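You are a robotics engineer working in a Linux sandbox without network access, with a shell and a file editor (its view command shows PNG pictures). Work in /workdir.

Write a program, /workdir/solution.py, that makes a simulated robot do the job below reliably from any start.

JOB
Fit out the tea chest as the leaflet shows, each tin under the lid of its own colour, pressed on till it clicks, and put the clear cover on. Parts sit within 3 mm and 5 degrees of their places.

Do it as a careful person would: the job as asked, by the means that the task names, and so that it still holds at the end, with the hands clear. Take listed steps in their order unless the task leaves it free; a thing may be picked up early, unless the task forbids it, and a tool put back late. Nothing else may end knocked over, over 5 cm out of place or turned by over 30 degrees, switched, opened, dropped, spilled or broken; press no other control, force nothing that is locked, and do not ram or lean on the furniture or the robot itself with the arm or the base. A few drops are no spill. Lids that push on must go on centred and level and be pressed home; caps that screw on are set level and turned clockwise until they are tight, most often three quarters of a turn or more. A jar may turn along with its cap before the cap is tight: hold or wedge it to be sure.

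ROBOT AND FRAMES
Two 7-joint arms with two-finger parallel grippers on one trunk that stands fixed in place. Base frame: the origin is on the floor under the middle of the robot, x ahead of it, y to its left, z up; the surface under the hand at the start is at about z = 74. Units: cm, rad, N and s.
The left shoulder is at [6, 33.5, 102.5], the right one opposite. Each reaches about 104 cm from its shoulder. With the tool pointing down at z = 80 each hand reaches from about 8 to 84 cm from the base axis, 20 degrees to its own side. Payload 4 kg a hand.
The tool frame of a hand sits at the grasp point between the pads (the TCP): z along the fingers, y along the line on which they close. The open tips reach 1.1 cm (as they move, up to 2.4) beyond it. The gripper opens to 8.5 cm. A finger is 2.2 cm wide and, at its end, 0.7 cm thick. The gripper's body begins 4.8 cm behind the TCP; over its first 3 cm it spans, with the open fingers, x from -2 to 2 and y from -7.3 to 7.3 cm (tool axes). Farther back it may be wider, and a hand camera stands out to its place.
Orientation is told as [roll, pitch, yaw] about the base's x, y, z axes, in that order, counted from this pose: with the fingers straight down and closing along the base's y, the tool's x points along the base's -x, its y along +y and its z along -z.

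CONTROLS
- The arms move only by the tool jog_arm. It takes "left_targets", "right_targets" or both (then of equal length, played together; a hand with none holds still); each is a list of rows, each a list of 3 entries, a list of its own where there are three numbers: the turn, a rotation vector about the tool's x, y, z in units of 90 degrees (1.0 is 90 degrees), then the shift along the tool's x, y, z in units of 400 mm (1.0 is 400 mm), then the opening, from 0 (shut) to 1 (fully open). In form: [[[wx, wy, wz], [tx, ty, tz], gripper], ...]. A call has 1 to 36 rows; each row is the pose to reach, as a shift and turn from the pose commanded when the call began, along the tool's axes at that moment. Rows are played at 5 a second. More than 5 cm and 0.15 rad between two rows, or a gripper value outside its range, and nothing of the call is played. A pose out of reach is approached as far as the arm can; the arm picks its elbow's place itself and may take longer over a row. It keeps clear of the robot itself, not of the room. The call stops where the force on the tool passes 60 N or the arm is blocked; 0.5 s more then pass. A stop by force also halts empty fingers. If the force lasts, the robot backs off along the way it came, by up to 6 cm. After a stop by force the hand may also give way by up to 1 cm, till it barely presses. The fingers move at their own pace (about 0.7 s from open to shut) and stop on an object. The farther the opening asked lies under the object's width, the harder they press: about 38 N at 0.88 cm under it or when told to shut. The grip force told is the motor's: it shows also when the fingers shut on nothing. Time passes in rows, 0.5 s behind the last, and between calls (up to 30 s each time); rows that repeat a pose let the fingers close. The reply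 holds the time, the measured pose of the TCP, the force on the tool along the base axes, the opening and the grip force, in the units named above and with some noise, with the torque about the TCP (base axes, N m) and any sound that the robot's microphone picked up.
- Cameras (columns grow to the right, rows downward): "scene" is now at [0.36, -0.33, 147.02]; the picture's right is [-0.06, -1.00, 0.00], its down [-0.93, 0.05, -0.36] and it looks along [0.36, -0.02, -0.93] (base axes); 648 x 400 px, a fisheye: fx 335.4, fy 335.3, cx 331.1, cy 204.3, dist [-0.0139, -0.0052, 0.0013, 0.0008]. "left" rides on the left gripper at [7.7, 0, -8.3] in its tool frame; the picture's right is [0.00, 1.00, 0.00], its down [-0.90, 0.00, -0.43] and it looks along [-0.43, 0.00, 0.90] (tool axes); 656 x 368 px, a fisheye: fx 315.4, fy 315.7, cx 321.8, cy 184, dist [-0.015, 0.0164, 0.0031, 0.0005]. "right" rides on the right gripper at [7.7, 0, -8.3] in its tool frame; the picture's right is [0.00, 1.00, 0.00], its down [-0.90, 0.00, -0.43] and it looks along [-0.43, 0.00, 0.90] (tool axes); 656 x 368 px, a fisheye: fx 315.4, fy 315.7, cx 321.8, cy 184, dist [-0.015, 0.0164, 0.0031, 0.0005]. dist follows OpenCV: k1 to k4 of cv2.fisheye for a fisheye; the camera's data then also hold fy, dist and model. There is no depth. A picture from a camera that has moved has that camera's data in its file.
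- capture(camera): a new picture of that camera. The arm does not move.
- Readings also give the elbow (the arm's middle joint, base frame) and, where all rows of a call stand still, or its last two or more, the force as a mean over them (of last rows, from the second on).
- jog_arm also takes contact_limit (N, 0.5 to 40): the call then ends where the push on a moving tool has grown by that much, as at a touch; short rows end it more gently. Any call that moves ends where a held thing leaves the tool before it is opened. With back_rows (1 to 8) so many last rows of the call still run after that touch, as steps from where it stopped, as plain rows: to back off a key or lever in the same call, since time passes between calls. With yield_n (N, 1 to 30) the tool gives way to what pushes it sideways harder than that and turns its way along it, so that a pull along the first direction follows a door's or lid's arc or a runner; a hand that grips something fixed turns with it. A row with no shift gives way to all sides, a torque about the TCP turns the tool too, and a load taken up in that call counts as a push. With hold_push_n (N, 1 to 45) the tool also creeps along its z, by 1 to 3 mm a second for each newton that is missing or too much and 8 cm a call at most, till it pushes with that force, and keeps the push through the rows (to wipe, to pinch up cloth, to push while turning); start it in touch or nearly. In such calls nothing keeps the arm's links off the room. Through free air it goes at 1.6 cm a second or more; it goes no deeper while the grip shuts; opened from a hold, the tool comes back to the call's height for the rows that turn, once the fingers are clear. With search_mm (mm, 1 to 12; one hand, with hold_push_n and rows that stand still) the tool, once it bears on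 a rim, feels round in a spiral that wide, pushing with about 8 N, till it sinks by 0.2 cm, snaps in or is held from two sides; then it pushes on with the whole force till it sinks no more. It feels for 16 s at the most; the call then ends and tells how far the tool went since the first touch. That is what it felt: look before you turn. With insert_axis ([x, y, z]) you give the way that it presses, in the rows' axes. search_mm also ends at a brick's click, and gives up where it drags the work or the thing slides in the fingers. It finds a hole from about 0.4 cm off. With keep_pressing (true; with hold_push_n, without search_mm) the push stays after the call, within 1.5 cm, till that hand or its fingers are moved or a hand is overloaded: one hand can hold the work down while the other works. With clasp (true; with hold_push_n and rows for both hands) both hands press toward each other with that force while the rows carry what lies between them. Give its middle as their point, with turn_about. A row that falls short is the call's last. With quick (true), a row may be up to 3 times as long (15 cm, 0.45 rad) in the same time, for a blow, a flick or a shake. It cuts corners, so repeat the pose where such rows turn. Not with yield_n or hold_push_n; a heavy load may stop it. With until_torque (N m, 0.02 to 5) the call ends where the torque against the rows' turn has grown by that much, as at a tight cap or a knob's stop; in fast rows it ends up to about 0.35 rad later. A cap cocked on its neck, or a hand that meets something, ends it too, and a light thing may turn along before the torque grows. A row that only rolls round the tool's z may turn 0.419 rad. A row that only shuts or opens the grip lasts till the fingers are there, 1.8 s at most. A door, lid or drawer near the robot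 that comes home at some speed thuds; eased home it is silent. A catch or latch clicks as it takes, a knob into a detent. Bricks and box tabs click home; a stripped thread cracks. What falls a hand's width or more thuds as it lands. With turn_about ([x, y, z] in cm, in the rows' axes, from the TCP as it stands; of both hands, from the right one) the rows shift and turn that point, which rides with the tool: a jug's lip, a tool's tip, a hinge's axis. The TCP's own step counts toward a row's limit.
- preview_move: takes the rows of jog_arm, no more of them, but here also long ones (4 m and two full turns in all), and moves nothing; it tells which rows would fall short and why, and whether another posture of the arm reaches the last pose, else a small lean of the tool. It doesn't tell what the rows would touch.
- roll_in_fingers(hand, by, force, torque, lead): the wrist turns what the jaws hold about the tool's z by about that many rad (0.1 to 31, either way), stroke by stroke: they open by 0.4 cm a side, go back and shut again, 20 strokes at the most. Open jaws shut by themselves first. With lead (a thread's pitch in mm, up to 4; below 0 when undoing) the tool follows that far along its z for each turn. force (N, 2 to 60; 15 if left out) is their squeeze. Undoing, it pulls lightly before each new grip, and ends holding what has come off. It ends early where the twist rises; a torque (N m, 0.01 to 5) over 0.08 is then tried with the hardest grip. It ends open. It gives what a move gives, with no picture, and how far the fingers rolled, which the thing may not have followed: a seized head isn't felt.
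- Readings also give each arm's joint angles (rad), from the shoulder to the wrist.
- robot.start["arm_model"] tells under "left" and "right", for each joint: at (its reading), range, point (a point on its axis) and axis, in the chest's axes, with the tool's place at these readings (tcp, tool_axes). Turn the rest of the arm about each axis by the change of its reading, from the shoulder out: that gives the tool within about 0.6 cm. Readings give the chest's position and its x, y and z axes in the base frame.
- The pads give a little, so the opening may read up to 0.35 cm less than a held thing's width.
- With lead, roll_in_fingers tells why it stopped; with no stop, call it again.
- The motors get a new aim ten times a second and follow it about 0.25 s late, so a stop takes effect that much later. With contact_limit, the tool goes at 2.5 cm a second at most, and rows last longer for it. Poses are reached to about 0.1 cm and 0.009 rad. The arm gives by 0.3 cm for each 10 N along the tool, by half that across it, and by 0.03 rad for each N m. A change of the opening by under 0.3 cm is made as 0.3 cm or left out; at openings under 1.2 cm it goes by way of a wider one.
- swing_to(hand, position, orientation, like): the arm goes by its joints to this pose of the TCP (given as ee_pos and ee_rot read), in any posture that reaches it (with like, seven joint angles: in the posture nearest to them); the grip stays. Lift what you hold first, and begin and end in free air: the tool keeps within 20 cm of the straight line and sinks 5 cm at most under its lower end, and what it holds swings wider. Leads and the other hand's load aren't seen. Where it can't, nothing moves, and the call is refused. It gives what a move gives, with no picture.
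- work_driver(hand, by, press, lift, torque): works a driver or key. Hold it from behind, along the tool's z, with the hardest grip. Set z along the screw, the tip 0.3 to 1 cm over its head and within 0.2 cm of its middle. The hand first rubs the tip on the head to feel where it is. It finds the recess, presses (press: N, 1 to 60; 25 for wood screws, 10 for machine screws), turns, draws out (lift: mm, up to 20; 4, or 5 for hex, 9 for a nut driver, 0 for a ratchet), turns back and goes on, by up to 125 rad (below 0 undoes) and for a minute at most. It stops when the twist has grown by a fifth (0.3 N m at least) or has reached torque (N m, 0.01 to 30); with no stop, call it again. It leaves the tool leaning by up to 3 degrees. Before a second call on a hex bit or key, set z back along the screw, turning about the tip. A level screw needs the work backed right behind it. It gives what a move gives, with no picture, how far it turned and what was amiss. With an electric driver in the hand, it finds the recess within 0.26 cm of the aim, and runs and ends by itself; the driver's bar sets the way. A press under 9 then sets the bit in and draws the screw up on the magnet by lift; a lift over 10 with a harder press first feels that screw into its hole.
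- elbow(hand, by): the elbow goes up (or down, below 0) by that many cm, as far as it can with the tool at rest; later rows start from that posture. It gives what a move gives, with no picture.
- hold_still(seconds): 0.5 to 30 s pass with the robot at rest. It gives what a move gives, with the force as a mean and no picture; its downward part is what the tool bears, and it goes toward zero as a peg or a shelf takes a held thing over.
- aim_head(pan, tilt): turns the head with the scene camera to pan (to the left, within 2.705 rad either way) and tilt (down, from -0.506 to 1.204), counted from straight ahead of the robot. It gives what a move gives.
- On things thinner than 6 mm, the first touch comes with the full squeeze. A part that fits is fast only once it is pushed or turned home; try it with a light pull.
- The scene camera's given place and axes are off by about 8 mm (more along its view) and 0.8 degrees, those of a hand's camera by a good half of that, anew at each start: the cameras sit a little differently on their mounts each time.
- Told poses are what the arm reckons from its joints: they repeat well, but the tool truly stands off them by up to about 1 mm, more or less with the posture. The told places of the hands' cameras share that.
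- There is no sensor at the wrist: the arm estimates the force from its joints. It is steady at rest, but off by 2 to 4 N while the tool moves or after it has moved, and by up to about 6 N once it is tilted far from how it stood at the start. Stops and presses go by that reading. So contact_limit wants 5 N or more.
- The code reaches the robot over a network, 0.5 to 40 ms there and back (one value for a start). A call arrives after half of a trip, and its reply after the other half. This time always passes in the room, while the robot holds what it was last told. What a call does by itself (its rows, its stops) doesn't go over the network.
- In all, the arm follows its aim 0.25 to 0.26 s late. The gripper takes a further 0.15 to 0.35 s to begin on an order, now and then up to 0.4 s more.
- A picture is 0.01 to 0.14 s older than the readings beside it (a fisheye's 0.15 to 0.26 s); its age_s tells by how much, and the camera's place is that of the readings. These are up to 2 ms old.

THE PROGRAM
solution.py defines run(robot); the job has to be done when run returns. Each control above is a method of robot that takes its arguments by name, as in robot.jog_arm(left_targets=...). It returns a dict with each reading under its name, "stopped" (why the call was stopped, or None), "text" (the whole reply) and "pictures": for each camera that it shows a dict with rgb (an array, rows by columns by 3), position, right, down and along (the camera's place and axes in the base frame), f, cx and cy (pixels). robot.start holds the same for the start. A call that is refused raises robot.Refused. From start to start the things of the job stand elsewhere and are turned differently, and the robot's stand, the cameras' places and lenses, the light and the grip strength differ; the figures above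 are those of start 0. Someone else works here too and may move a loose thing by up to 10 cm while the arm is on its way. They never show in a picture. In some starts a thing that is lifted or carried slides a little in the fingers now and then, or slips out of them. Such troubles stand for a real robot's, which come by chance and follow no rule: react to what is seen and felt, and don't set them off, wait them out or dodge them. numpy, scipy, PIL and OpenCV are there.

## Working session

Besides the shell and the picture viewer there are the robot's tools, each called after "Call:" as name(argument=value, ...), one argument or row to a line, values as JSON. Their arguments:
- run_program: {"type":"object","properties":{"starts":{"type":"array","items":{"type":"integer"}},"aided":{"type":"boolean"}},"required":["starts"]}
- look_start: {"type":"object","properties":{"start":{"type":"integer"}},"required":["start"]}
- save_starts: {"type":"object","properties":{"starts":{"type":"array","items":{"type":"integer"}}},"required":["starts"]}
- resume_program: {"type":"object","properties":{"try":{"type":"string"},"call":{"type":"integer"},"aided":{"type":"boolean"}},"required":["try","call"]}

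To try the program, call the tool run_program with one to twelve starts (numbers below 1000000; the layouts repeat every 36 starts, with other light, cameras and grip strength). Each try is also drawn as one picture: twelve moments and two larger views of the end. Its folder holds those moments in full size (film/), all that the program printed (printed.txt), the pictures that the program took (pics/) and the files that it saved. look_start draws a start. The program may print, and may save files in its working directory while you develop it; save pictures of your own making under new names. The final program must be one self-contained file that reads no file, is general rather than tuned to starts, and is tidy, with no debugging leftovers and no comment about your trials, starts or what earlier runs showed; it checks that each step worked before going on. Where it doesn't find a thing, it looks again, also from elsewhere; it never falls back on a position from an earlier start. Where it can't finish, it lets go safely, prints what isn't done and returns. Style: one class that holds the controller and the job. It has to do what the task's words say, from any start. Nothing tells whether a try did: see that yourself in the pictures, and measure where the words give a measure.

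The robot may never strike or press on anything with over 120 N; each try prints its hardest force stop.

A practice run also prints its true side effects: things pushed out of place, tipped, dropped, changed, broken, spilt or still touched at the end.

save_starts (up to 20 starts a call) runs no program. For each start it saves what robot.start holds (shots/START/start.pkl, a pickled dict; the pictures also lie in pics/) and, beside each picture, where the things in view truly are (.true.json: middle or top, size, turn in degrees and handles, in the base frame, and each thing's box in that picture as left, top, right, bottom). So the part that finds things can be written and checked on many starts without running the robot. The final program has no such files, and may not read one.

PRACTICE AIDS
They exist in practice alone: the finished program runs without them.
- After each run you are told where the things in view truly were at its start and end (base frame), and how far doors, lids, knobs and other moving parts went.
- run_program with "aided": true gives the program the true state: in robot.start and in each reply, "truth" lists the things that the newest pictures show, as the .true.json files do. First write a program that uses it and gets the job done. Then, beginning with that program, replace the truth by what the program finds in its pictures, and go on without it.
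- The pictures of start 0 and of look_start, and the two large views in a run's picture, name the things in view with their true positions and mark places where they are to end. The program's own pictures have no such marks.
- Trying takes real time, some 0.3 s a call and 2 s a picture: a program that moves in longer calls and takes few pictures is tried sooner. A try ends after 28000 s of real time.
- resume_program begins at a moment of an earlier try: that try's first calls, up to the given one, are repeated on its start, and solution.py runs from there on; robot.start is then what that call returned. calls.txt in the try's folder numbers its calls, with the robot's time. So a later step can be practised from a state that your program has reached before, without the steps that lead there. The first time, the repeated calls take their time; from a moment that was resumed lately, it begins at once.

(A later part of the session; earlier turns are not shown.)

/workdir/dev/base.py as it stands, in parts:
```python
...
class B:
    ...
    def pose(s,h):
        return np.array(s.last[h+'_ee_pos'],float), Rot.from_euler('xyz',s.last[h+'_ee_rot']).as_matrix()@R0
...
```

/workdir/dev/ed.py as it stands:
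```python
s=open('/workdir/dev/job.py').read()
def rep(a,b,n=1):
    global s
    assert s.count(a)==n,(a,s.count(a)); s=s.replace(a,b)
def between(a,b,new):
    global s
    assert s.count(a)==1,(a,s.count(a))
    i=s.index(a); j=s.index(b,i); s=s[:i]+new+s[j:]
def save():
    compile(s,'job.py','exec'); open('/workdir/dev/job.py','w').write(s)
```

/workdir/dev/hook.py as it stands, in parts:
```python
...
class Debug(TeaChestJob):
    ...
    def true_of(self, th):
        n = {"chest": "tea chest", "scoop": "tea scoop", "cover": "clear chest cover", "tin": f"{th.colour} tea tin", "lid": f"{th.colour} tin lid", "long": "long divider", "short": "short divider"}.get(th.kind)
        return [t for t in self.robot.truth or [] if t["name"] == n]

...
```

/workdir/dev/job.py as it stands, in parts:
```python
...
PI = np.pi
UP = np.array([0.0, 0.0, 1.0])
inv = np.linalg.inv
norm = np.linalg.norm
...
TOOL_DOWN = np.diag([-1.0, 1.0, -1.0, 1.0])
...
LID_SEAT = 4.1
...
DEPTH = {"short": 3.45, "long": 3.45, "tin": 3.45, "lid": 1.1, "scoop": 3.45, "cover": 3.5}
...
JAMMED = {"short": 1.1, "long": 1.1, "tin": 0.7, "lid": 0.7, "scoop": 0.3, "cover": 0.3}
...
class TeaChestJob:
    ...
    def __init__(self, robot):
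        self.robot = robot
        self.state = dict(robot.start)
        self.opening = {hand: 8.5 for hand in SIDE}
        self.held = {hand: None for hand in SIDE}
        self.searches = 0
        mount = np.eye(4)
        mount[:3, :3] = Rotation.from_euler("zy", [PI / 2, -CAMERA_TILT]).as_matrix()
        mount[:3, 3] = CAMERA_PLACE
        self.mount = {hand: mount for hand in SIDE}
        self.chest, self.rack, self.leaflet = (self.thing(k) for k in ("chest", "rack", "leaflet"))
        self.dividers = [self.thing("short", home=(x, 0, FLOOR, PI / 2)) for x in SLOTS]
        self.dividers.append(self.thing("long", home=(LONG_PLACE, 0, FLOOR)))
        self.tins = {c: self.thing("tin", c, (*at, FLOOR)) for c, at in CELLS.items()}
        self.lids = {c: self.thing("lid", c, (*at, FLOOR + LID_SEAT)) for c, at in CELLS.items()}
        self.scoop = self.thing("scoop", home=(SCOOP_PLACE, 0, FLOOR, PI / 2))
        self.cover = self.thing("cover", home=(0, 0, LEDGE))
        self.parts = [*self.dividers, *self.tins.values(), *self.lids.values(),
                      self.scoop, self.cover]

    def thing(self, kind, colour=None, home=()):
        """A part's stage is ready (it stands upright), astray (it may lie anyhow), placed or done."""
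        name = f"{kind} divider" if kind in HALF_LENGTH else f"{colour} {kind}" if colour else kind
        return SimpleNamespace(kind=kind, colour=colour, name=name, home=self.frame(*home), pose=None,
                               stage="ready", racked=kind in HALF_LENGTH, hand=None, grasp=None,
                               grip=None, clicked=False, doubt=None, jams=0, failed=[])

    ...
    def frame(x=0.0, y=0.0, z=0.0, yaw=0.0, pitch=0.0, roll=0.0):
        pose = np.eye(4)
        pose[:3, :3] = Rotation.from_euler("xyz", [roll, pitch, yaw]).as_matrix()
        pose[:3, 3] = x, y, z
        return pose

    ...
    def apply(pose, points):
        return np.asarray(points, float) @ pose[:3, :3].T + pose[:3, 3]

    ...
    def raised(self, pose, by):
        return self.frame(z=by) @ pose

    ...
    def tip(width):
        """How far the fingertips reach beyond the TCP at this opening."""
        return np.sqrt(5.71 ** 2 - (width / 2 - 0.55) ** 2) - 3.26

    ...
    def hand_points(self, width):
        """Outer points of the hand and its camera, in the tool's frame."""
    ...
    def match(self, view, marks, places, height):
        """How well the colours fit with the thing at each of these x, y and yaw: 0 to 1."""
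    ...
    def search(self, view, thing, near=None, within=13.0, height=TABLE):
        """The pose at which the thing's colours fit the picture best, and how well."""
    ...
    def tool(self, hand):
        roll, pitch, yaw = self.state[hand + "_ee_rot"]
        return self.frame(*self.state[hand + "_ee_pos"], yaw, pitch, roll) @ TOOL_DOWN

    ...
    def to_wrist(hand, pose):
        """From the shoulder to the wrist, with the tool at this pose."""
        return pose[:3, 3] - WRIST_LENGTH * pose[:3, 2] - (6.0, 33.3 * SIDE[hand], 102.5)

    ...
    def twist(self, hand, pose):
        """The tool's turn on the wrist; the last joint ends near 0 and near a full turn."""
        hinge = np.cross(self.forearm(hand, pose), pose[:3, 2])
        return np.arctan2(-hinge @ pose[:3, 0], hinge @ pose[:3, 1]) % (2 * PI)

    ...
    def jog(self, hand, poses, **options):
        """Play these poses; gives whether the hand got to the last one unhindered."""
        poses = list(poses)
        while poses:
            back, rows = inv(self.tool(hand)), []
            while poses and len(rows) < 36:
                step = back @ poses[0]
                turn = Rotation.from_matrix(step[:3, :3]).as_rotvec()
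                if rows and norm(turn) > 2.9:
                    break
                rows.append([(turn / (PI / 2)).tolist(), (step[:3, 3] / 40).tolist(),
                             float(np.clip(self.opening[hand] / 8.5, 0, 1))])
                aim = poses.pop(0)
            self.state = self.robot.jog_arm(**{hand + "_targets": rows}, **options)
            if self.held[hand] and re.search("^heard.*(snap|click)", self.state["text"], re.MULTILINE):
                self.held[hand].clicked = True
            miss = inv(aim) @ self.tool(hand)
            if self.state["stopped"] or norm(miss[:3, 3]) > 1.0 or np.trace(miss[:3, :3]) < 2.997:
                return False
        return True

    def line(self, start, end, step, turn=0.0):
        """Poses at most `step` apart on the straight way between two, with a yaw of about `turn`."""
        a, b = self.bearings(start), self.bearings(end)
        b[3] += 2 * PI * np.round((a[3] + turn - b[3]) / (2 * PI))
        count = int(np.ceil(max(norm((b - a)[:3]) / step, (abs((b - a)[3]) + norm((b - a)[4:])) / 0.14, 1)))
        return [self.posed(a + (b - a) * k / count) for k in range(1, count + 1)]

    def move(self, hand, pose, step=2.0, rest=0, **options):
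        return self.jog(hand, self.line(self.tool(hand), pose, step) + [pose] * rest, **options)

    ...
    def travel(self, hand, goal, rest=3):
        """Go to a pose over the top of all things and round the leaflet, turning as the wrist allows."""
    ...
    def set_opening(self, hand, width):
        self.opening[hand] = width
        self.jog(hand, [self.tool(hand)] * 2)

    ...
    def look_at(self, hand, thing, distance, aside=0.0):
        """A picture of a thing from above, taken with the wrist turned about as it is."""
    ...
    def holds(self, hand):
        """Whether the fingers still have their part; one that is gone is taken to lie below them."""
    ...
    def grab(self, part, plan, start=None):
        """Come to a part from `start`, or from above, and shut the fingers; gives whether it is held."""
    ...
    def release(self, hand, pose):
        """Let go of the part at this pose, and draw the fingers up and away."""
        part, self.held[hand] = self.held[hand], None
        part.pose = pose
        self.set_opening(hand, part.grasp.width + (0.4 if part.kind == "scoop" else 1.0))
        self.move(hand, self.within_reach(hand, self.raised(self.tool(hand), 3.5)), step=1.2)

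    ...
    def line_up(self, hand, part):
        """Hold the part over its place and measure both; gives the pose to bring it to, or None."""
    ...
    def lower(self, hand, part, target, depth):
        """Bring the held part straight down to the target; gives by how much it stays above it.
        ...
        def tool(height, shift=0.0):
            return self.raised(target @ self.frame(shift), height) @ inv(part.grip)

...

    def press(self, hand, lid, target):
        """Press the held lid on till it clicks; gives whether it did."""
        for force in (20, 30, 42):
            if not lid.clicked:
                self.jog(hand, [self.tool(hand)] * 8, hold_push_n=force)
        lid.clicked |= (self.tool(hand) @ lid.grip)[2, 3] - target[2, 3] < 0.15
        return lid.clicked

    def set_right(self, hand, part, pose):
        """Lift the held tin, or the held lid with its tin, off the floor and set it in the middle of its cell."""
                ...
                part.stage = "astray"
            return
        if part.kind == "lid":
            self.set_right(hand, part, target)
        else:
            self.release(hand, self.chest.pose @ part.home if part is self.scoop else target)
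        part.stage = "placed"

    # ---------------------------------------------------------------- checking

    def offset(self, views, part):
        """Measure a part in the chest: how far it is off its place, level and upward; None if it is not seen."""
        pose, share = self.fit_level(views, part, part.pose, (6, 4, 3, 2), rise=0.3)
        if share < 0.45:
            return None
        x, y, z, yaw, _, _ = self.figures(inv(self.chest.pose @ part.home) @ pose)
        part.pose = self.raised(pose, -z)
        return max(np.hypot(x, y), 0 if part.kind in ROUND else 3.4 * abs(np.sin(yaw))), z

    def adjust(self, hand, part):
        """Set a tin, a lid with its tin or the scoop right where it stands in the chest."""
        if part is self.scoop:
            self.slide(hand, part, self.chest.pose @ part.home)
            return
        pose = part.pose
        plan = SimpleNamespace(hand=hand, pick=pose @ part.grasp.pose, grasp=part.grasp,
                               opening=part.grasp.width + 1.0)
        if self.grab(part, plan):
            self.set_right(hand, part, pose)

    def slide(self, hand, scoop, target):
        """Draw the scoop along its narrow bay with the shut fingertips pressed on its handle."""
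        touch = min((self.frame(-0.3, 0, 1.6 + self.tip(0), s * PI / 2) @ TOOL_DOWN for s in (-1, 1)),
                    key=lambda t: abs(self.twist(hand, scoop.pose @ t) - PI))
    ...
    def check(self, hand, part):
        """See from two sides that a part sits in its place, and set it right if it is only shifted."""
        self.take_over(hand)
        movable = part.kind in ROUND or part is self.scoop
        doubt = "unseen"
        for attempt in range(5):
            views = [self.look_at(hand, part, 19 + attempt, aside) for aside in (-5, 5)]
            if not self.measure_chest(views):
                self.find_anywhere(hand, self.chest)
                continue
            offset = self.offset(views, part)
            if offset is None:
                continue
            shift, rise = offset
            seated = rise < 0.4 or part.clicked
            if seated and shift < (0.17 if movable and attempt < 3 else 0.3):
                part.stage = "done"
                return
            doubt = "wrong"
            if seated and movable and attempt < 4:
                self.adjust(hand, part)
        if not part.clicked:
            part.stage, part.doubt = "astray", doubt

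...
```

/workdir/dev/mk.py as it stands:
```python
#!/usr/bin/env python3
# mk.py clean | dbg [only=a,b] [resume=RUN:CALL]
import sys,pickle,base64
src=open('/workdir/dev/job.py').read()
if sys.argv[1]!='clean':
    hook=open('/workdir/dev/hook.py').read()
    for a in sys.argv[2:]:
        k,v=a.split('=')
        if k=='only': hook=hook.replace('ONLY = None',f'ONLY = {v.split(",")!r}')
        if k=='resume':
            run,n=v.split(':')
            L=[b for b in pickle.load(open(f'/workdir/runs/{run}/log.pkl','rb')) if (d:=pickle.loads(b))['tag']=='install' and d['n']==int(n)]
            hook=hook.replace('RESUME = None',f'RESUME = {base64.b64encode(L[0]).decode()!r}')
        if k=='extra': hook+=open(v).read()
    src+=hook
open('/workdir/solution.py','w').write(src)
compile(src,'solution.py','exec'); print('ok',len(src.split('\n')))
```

View /tmp/a.png

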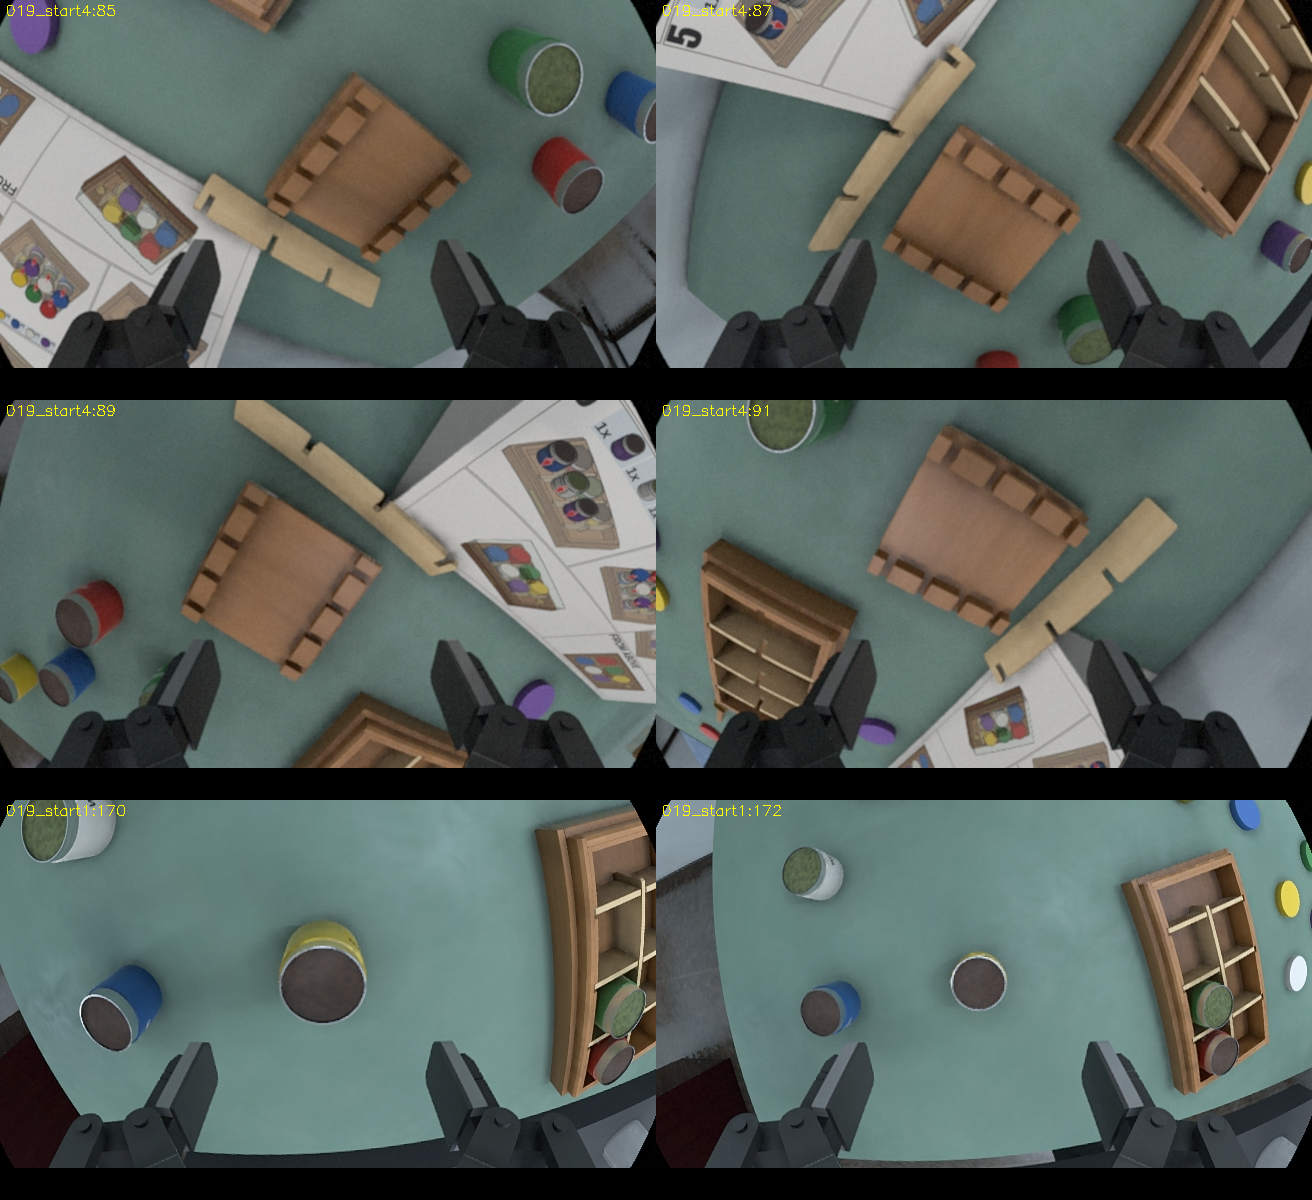

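```bash
cd /workdir
cd dev && cat > /tmp/e3.py <<'E'
import sys; sys.path.insert(0,'/workdir/dev')
import ed; from ed import *
rep('''        self.searches = 0
        mount''','''        self.searches = 0
        self.clicked = False
        mount''')
rep('''grip=None, clicked=False, doubt''','''grip=None, fast=False, doubt''')
rep('''            if self.held[hand] and re.search("^heard.*(snap|click)", self.state["text"], re.MULTILINE):
                self.held[hand].clicked = True
''','''            self.clicked |= bool(re.search("^heard.*(snap|click)", self.state["text"], re.MULTILINE))
''')
between('''    def press(self''','''    # ---------------------------------------------------------------- checking''','''    def touching(self, pose, point):
        """The tool's pose, shifted so that the lowest of the shut fingertips is at this point."""
        tips = self.apply(pose, self.hand_points(0))
        return self.frame(*point - tips[tips[:, 2] < tips[:, 2].min() + 0.15].mean(0)) @ pose

    def press(self, hand, lid):
        """Press a lid home with the shut fingertips; gives whether it clicked or will sink no further.

        The push slants toward the shoulder, since the arm gives outward under it.
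        """
        touch = self.touching(self.tool(hand), self.apply(lid.pose, 1.3 * UP))
        outward = self.to_wrist(hand, touch)[:2] / norm(self.to_wrist(hand, touch)[:2])
        self.set_opening(hand, 0)
        self.move(hand, self.raised(touch, 0.4), step=1.0, rest=1)
        self.move(hand, self.frame(*-0.5 * outward, -3.6) @ touch, step=0.115, contact_limit=38)
        home = self.clicked or self.state["stopped"] and abs(self.tool(hand)[2, 3] - touch[2, 3]) < 0.25
        self.move(hand, self.raised(touch, 4), step=1.0)
        return bool(home)

    def place(self, hand, part):
        """Carry the part to the chest and put it in; if it jams, take it out again."""
        target = self.line_up(hand, part)
        if target is None:
            return
        self.clicked = False
        short = self.lower(hand, part, target, DEPTH[part.kind])
        if not self.holds(hand):
            return
        if short > JAMMED[part.kind]:
            self.move(hand, self.raised(target @ inv(part.grip), DEPTH[part.kind] + 6), step=1.0)
            part.jams += 1
            if part.jams % 2 == 0:
                part.stage = "astray"
            return
        self.release(hand, self.chest.pose @ part.home if part is self.scoop else target)
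        part.fast = part.kind == "lid" and (self.press(hand, part) or self.press(hand, part))
        part.stage = "placed" if part.fast or part.kind != "lid" else "astray"

''')
rep('''        if self.grab(part, plan):
            self.set_right(hand, part, pose)
''','''        if self.grab(part, plan):
            pose[:3, 3] = (self.chest.pose @ part.home)[:3, 3]
            self.move(hand, self.raised(self.tool(hand), 0.6))
            self.lower(hand, part, pose, 0)
            self.release(hand, pose)
''')
rep('''        part.pose = self.raised(pose, -z)
''','''        part.pose = self.raised(pose, -z)
        if part.fast:
            self.tins[part.colour].pose = self.raised(part.pose, -LID_SEAT)
''')
rep('''rise < 0.4 or part.clicked''','''rise < 0.4 or part.fast''')
rep('''        if not part.clicked:
            part.stage, part.doubt''','''        if not part.fast:
            part.stage, part.doubt''')
save()
E
python3 /tmp/e3.py && grep -n "clicked" job.py; cat > x6.py <<'E'

class Debug(Debug):
    """drag tests on the scoop in its bay"""
    def __init__(self, robot):
        super().__init__(robot)
        self.clicked = False
        for p in self.parts: p.fast = False

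    def inspect(self):
        hand, scoop = self.scoop.hand, self.scoop
        def where():
            self.look_at(hand, scoop, 19)
            t = self.true_of(scoop)[0]; print("TRUE", t["centre"], t["yaw"]); scoop.pose[:2, 3] = t["centre"][:2]
        where()
        for turn, force, dist in ((PI / 2, 6, 0.8), (PI / 2, 12, -0.8), (PI / 2, 3, 0.8), (PI / 2, 6, -0.4)):
            touch = min((self.frame(-0.3, 0, 1.6 + self.tip(0), s * turn) @ TOOL_DOWN for s in (-1, 1)),
                        key=lambda t: abs(self.twist(hand, scoop.pose @ t) - PI))
            self.opening[hand] = 0
            self.travel(hand, self.raised(scoop.pose @ touch, 3))
            self.move(hand, self.raised(scoop.pose @ touch, -0.4), step=0.4, contact_limit=5)
            start = self.tool(hand)
            end = self.frame(*dist * scoop.pose[:3, 0]) @ start
            self.jog(hand, [start] * 3 + self.line(start, end, 0.1) + [end] * 2, hold_push_n=force)
            print("DRAG", force, dist, (self.tool(hand) - start)[:3, 3])
            self.move(hand, self.raised(self.tool(hand), 4), step=1.0)
            where()
        raise RuntimeError("end of test")
E
python3 mk.py dbg resume=019_start2:189 extra=/workdir/dev/x6.py
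```

```text
99:        self.clicked = False
795:            self.clicked |= bool(re.search("^heard.*(snap|click)", self.state["text"], re.MULTILINE))
1413:        """Press a lid home with the shut fingertips; gives whether it clicked or will sink no further.
1422:        home = self.clicked or self.state["stopped"] and abs(self.tool(hand)[2, 3] - touch[2, 3]) < 0.25
1431:        self.clicked = False
ok 1766
```

Call:
resume_program(
  try="019_start2",
  call=189,
  aided=true,
)

```text
start 2: the program ran to its end; ended at 698 s after 212 calls; force stops 0; side effects: none; picture: runs/020_start2/film.png
truly, at the start (base frame, cm): tea chest middle [56.7, 1.7, 76.1], turned -91.0 degrees; short divider middle [59.9, 35.3, 77.5], turned -90.0 degrees; short divider middle [62.9, 35.3, 77.5], turned -90.0 degrees; short divider middle [65.9, 35.3, 77.5], turned -90.0 degrees; long divider middle [68.9, 35.3, 77.5], turned -90.0 degrees; red tea tin middle [47.1, 23.7, 76.6], turned 65.0 degrees; green tea tin middle [71.2, 11.4, 76.6], turned 95.0 degrees; yellow tea tin middle [32.3, 32.0, 76.6], turned 28.0 degrees; blue tea tin middle [35.5, 12.5, 76.6], turned -63.0 degrees; white tea tin middle [74.0, 2.0, 76.6], turned 16.0 degrees; purple tea tin middle [41.9, 39.3, 76.6], turned 105.0 degrees; tea scoop middle [61.4, -18.1, 75.1], turned 47.0 degrees; clear chest cover middle [79.6, -40.1, 77.0], turned 153.0 degrees; red tin lid middle [39.7, -33.2, 74.6], turned 17.0 degrees; green tin lid middle [48.5, -41.4, 74.6], turned 162.0 degrees; yellow tin lid middle [49.5, -18.5, 74.6], turned -90.0 degrees
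truly, at the end (base frame, cm): tea chest middle [56.7, 1.7, 76.1], turned -91.0 degrees; short divider middle [56.8, 7.3, 76.4], turned 179.0 degrees; short divider middle [56.7, 0.8, 76.4], turned 179.0 degrees; short divider middle [56.6, -5.7, 76.4], turned 179.0 degrees; long divider middle [56.8, 3.5, 76.4], turned -91.0 degrees; red tea tin middle [60.3, 10.6, 77.3], turned 55.0 degrees; green tea tin middle [60.0, 4.0, 77.3], turned 88.0 degrees; yellow tea tin middle [59.9, -2.5, 77.3], turned -10.0 degrees; blue tea tin middle [53.8, 10.6, 77.3], turned -47.0 degrees; white tea tin middle [53.6, 4.1, 77.3], turned 26.0 degrees; purple tea tin middle [53.4, -2.5, 77.3], turned 58.0 degrees; tea scoop middle [56.3, -8.4, 75.8], turned -92.0 degrees; clear chest cover middle [79.6, -40.1, 77.0], turned 153.0 degrees; red tin lid middle [60.3, 10.6, 79.6], turned 57.0 degrees; green tin lid middle [60.0, 4.0, 79.6], turned -151.0 degrees; yellow tin lid middle [59.9, -2.5, 79.6], turned -97.0 degrees
  0.15 -0.02]
TRUE [56.3, -8.4, 75.8] -92.0
DRAG 12 -0.8 [-0.14 -0.02 -0.01]
TRUE [56.3, -8.4, 75.8] -92.0
DRAG 3 0.8 [ 0.79 -0.04  0.02]
TRUE [56.3, -8.4, 75.8] -92.0
DRAG 6 -0.4 [-0.08  0.02 -0.03]
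TRUE [56.3, -8.4, 75.8] -92.0
Stopped: end of test
Not done: cover
calls 401 cpu 19 robot time 698.4
```

```bash
cd /workdir && grep "press>\|offset\|DRAG\|TRUE\|inspect>" runs/020_start2/log.txt | cut -c1-200
```

```text
  [203] t360 press>set_opening 2  R [60.21 10.54 84.37] [0.0, 0.0, -2.37] F[0.9, -0.3, -0.3] w0.0 g24.7
  [204] t361 press>move 3  R [60.16 10.51 82.99] [-0.007, -0.009, -2.37] F[0.1, 0.2, 1.2] w0.0 g23.6
  [205] t369 press>move 36 {'contact_limit': 38} R [60.23 10.56 82.61] [0.004, 0.014, -2.375] F[-1.9, -0.9, 2.9] w0.0 g23.5  !! heard: snap | stopped in row 36 (right hand): touch
  [206] t370 press>move 4  R [60.13 10.5  86.37] [-0.001, -0.003, -2.366] F[-0.5, 0.4, -0.5] w0.0 g24.3
    offset red lid 0.15,-0.03 (-8.92 3.38 4.85 | -45.0 0.0 0.0)
  [223] t399 press>set_opening 2  R [60.06  4.07 84.38] [-0.002, -0.005, -2.379] F[1.2, -0.3, -0.9] w0.0 g25.9
  [224] t400 press>move 3  R [59.97  4.04 82.9 ] [-0.009, 0.0, -2.379] F[0.4, 0.5, -0.1] w0.0 g26.0
  [225] t407 press>move 35 {'contact_limit': 38} R [60.    4.02 82.58] [-0.012, 0.009, -2.38] F[-0.2, -0.9, 2.9] w0.0 g24.4  !! heard: snap | stopped in row 32 (right hand): touch
  [226] t408 press>move 4  R [59.97  4.   86.48] [0.0, -0.005, -2.381] F[0.8, 1.0, -1.7] w0.0 g26.4
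    offset green lid 0.18,+0.05 (-2.47 3.39 4.85 | -45.0 0.0 0.0)
    offset green lid 0.01,+0.07 (-2.36 3.24 4.85 | -45.0 0.0 0.0)
  [255] t446 press>set_opening 2  R [59.76 -2.57 84.34] [-0.002, -0.01, -2.382] F[0.2, 0.4, -1.7] w0.0 g27.7
  [256] t447 press>move 3  R [59.9  -2.55 82.95] [-0.002, -0.01, -2.382] F[-0.3, -1.2, -0.6] w0.0 g27.3
  [257] t454 press>move 35 {'contact_limit': 38} R [59.9  -2.56 82.59] [0.002, 0.0, -2.384] F[1.3, -0.7, 3.3] w0.0 g24.1  !! heard: snap | stopped in row 29 (right hand): touch
  [258] t455 press>move 4  R [59.67 -2.51 86.47] [-0.004, -0.016, -2.375] F[0.6, 0.2, -0.1] w0.0 g27.2
    offset yellow lid 0.03,+0.04 (4.16 3.27 4.85 | -45.0 0.0 0.0)
  [275] t481 press>set_opening 2  R [53.71 10.51 84.3 ] [0.0, -0.002, -2.375] F[0.5, -1.1, -1.6] w0.0 g25.5
  [276] t482 press>move 3  R [53.7  10.5  82.95] [0.0, -0.004, -2.375] F[0.6, 1.1, 0.0] w0.0 g25.5
  [277] t489 press>move 35 {'contact_limit': 38} R [53.82 10.58 82.59] [-0.002, 0.007, -2.375] F[1.2, 1.0, 1.9] w0.0 g24.0  !! heard: snap | stopped in row 31 (right hand): touch
  [278] t490 press>move 4  R [53.74 10.53 86.49] [-0.002, -0.003, -2.375] F[0.4, -0.7, -1.2] w0.0 g24.9
    offset blue lid 0.13,+0.01 (-8.82 -3.12 4.85 | -45.0 0.0 0.0)
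  [296] t523 press>set_opening 2  L [53.44  4.12 84.78] [0.0, 0.005, 2.328] F[-0.6, -0.2, -1.8] w0.0 g27.4
  [297] t524 press>move 3  L [53.39  4.05 82.96] [-0.002, 0.005, 2.328] F[-1.4, 0.1, 0.5] w0.0 g27.5
  [298] t530 press>move 35 {'contact_limit': 38} L [53.35  4.04 82.57] [-0.002, 0.007, 2.328] F[-1.6, -1.1, 2.2] w0.0 g24.1  !! heard: snap | stopped in row 27 (left hand): touch
  [299] t532 press>move 5  L [53.39  4.15 86.5 ] [0.004, 0.005, 2.328] F[-0.1, -1.6, -2.2] w0.0 g27.6
    offset white lid 0.12,+0.09 (-2.28 -3.16 4.85 | -135.0 0.0 0.0)
  [317] t561 press>set_opening 2  R [53.54 -2.41 84.34] [-0.004, -0.01, -2.375] F[1.9, -0.3, 0.0] w0.0 g24.4
  [318] t562 press>move 3  R [53.49 -2.52 82.98] [0.003, -0.004, -2.375] F[1.4, 0.4, 0.6] w0.0 g25.0
  [319] t568 press>move 36 {'contact_limit': 38} R [53.57 -2.6  82.57] [0.007, -0.002, -2.377] F[0.5, -0.5, 4.0] w0.0 g23.4  !! heard: snap | stopped in row 27 (right hand): touch
  [320] t570 press>move 5  R [53.53 -2.5  86.52] [0.002, -0.007, -2.377] F[0.8, -0.9, -0.8] w0.0 g24.5
    offset purple lid 0.19,+0.03 (4.19 -3.06 4.85 | -45.0 0.0 0.0)
    offset purple lid 0.10,+0.03 (4.25 -3.25 4.85 | -45.0 0.0 0.0)
    offset scoop 0.17,+0.03 (10.12 -0.17 0.75 | 89.1 0.0 0.0)
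    offset scoop 0.19,+0.01 (10.10 -0.18 0.75 | 89.1 0.0 0.0)
    offset scoop 0.18,-0.03 (10.11 -0.18 0.75 | 89.1 0.0 0.0)
TRUE [56.3, -8.4, 75.8] -92.0
  [377] t653 inspect>travel 8  R [55.96 -8.38 81.71] [0.003, 0.003, -1.602] F[0.6, 0.9, -0.2] w0.0 g27.1
  [378] t656 inspect>move 9 {'contact_limit': 5} R [56.03 -8.42 78.88] [0.0, 0.001, -1.611] F[-0.8, 0.4, 0.0] w0.0 g27.3  !! stopped in row 9 (right hand): touch
DRAG 6 0.8 [ 0.72  0.15 -0.02]
  [380] t660 inspect>move 4  R [56.88 -8.45 82.55] [0.002, 0.003, -1.609] F[0.5, 0.2, -1.3] w0.0 g26.7
TRUE [56.3, -8.4, 75.8] -92.0
  [383] t664 inspect>travel 8  R [55.93 -8.44 81.77] [-0.003, 0.0, -1.602] F[1.0, -0.1, -0.4] w0.0 g27.4
  [384] t667 inspect>move 9 {'contact_limit': 5} R [56.03 -8.38 78.87] [-0.003, -0.002, -1.611] F[0.2, -0.4, 1.2] w0.0 g26.8  !! stopped in row 9 (right hand): touch
DRAG 12 -0.8 [-0.14 -0.02 -0.01]
  [386] t671 inspect>move 4  R [55.29 -8.31 82.11] [-0.002, 0.0, -1.611] F[0.6, 0.2, 0.2] w0.0 g27.1
TRUE [56.3, -8.4, 75.8] -92.0
  [389] t675 inspect>travel 8  R [55.97 -8.39 81.79] [0.002, -0.003, -1.606] F[2.2, -0.5, 0.4] w0.0 g27.6
  [390] t678 inspect>move 9 {'contact_limit': 5} R [56.01 -8.4  78.88] [0.0, 0.006, -1.605] F[-0.1, 0.3, 0.3] w0.0 g27.5  !! stopped in row 9 (right hand): touch
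DRAG 3 0.8 [ 0.79 -0.04  0.02]
  [392] t682 inspect>move 4  R [56.8  -8.45 82.71] [0.002, 0.006, -1.605] F[0.4, 0.3, 0.4] w0.0 g27.3
TRUE [56.3, -8.4, 75.8] -92.0
  [395] t686 inspect>travel 8  R [56.01 -8.4  81.75] [0.002, -0.004, -1.611] F[1.3, 0.7, 1.0] w0.0 g24.1
  [396] t689 inspect>move 9 {'contact_limit': 5} R [55.92 -8.37 78.87] [0.0, -0.004, -1.602] F[0.6, -0.1, 0.4] w0.0 g23.7  !! stopped in row 9 (right hand): touch
DRAG 6 -0.4 [-0.08  0.02 -0.03]
  [398] t692 inspect>move 4  R [55.58 -8.34 82.51] [-0.002, -0.001, -1.604] F[0.5, -0.7, -0.5] w0.0 g24.0
TRUE [56.3, -8.4, 75.8] -92.0
```

```bash
cd /workdir && grep "hold_push" runs/020_start2/log.txt | cut -c1-250; grep -A3 "\[385\]\|\[379\]" runs/020_start2/log.txt | cut -c1-200 | head; ls runs/020_start2/film | head -20
```

```text
  [361] t632 adjust>slide 7 {'hold_push_n': 6} R [56.15 -8.45 78.86] [-0.003, 0.0, -1.595] F[-1.7, -1.6, 6.4] w0.0 g24.0
  [369] t644 adjust>slide 7 {'hold_push_n': 6} R [56.19 -8.34 78.86] [-0.002, 0.0, -1.585] F[-3.1, 0.8, 5.5] w0.0 g24.3
  [379] t659 _run_code>inspect 13 {'hold_push_n': 6} R [56.75 -8.27 78.86] [0.0, 0.003, -1.609] F[-3.1, -0.1, 5.5] w0.0 g23.9
  [385] t670 _run_code>inspect 13 {'hold_push_n': 12} R [55.89 -8.4  78.86] [0.016, 0.003, -1.614] F[7.6, -2.2, 12.4] w0.0 g24.2
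  [391] t681 _run_code>inspect 13 {'hold_push_n': 3} R [56.8  -8.44 78.9 ] [0.0, 0.004, -1.605] F[-0.9, 1.5, 1.8] w0.0 g23.3
  [397] t691 _run_code>inspect 9 {'hold_push_n': 6} R [55.84 -8.35 78.84] [0.007, 0.0, -1.606] F[4.3, -0.6, 5.3] w0.0 g24.2
  [379] t659 _run_code>inspect 13 {'hold_push_n': 6} R [56.75 -8.27 78.86] [0.0, 0.003, -1.609] F[-3.1, -0.1, 5.5] w0.0 g23.9
DRAG 6 0.8 [ 0.72  0.15 -0.02]
  [380] t660 inspect>move 4  R [56.88 -8.45 82.55] [0.002, 0.003, -1.609] F[0.5, 0.2, -1.3] w0.0 g26.7
  [381] t662 look_at>travel 7  R [ 55.87 -10.36  85.41] [0.002, 0.3, -1.607] F[0.0, 1.0, 0.3] w8.53 g0.0
--
  [385] t670 _run_code>inspect 13 {'hold_push_n': 12} R [55.89 -8.4  78.86] [0.016, 0.003, -1.614] F[7.6, -2.2, 12.4] w0.0 g24.2
DRAG 12 -0.8 [-0.14 -0.02 -0.01]
  [386] t671 inspect>move 4  R [55.29 -8.31 82.11] [-0.002, 0.0, -1.611] F[0.6, 0.2, 0.2] w0.0 g27.1
  [387] t673 look_at>travel 7  R [ 55.89 -10.39  85.29] [0.0, 0.297, -1.609] F[-0.3, 0.4, 1.1] w8.5 g0.1
00_0s.png
01_30s.png
02_59s.png
03_105s.png
04_134s.png
05_171s.png
06_214s.png
07_268s.png
08_337s.png
09_469s.png
10_578s.png
11_698s.png
```

```bash
cd /workdir
grep -h "offset scoop" runs/01[3-9]_*/log.txt runs/020*/log.txt | awk '{print $3,$4,$5,$8}' | tr '\n' ';'; echo; python3 - <<'E'
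import glob,re,collections,numpy as np
H=collections.defaultdict(list)
for f in glob.glob('/workdir/runs/01[4-9]_*/log.txt'):
    L=open(f).read().split('\n'); who=''
    for i,l in enumerate(L):
        m=re.search(r'look \w+ \((\w+)\)',l)
        if m: who=m.group(1)
        m=re.match(r'    fit (.*?) ([\d.]+) \(.*err\[(.*?)\]',l)
        if m and not L[i+1].startswith('    fit '+m.group(1)) and not L[i+1].startswith('    grip'):
            e=np.array(m.group(3).split(),float); kind=m.group(1).split()[-1]
            H[kind,who,np.hypot(*e[:2])<0.25].append(float(m.group(2)))
for k in sorted(H): v=np.sort(H[k]); print(k,len(v),v[:7] if k[2] else v[-7:], 'median',np.median(v))
E
```

```text
0.11929987223853371 (10.26 -0.05 90.7;0.028195956406636868 (10.12 -0.01 90.1;0.09061816719600635 (10.13 -0.09 90.2;0.07416127943140596 (10.22 0.03 89.5;0.07629415794169332 (10.11 0.06 88.7;0.04634816203045787 (10.17 0.04 90.1;0.030467731844867483 (10.12 -0.01 90.3;0.037024700559613724 (10.12 -0.02 89.9;0.02349805249357673 (10.13 -0.01 90.1;0.06566785709043418 (10.21 -0.02 91.0;0.02976659004799629 (10.18 -0.00 90.0;0.11,-0.05 (10.07 -0.08 90.3;0.08,+0.01 (10.08 -0.05 90.6;0.20,+0.02 (10.13 -0.20 90.2;0.22,-0.03 (10.12 -0.22 90.2;0.22,+0.01 (10.12 -0.22 90.2;0.20,-0.10 (10.14 -0.20 90.2;0.21,-0.05 (10.15 -0.21 90.5;None (10.15 0.00 90.0;None (10.15 0.00 90.0;None (10.15 0.00 90.0;None (10.15 0.00 90.0;0.17,+0.03 (10.12 -0.17 89.1;0.19,+0.01 (10.10 -0.18 89.1;0.18,-0.03 (10.11 -0.18 89.1;
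('chest', 'calibrate', np.True_) 12 [0.68 0.74 0.78 0.84 0.87 0.88 0.9 ] median 0.89
('chest', 'line_up', np.False_) 29 [0.4  0.4  0.4  0.42 0.42 0.45 0.97] median 0.3
('chest', 'line_up', np.True_) 376 [0.   0.   0.   0.09 0.09 0.1  0.1 ] median 0.94
('chest', 'look_at', np.False_) 73 [0.12 0.12 0.12 0.16 0.17 0.17 0.19] median 0.05
('chest', 'look_at', np.True_) 314 [0.47 0.53 0.54 0.55 0.55 0.58 0.61] median 0.96
('chest', 'survey', np.True_) 38 [0.67 0.73 0.75 0.77 0.8  0.8  0.81] median 0.875
('cover', 'approach', np.True_) 33 [0.5  0.88 0.95 1.   1.   1.   1.  ] median 1.0
('cover', 'look_at', np.True_) 10 [0.73 0.91 0.95 1.   1.   1.   1.  ] median 1.0
('divider', 'approach', np.False_) 14 [0.17 0.17 0.21 0.21 0.21 0.23 0.29] median 0.16
('divider', 'approach', np.True_) 88 [0.62 0.89 0.98 1.   1.   1.   1.  ] median 1.0
('divider', 'look_at', np.False_) 1 [0.5] median 0.5
('divider', 'look_at', np.True_) 66 [0.5 0.5 0.5 0.5 0.5 0.5 0.5] median 0.62
('lid', 'approach', np.False_) 1 [0.25] median 0.25
('lid', 'approach', np.True_) 105 [0.82 0.87 0.87 0.88 0.88 0.88 0.88] median 1.0
('lid', 'look_at', np.True_) 61 [0.71 0.71 0.71 0.75 0.75 0.75 0.75] median 0.92
('lid', 'survey', np.True_) 12 [0.67 0.67 0.71 0.72 0.72 0.81 0.96] median 0.885
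('scoop', 'approach', np.True_) 22 [0.65 0.73 0.75 0.79 0.8  0.85 0.85] median 0.9
('scoop', 'look_at', np.False_) 4 [0.08 0.12 0.27 0.31] median 0.195
('scoop', 'look_at', np.True_) 16 [0.46 0.54 0.62 0.79 0.81 0.83 0.88] median 0.9
('scoop', 'survey', np.True_) 2 [0.69 0.85] median 0.77
('tin', 'approach', np.False_) 5 [0.   0.3  0.31 0.85 1.  ] median 0.31
('tin', 'approach', np.True_) 329 [0.  0.  0.5 0.5 0.5 0.5 0.5] median 1.0
('tin', 'line_up', np.True_) 112 [0.65 0.68 0.68 0.68 0.68 0.68 0.68] median 0.885
('tin', 'look_at', np.True_) 126 [0.85 0.95 1.   1.   1.   1.   1.  ] median 1.0
('tin', 'survey', np.True_) 28 [0.5  0.58 0.58 0.59 0.72 0.79 1.  ] median 1.0
```

```bash
cd /workdir; ls; ls dev
```

```text
dev
pics
runs
shots
solution.py
start0
a.png
b.png
ba.py
ba_x.pkl
base.py
ed.py
grid.py
hook.py
job.py
job_v1.py
job_v2.py
job_v3.py
job_v4.py
mk.py
off.py
s.png
sheet.py
show.py
sum.sh
t1.py
t10.py
t11.py
t12.py
t13.py
t14.py
t15.py
t16.py
t17.py
t18.py
t19.py
t2.py
t20.py
t21.py
t22.py
t23.py
t24.py
t3.py
t4.py
t5.py
t6.py
t7.py
t8.py
t9.py
vis.py
x1.py
x2.py
x3.py
x4.py
x5.py
x6.py
```

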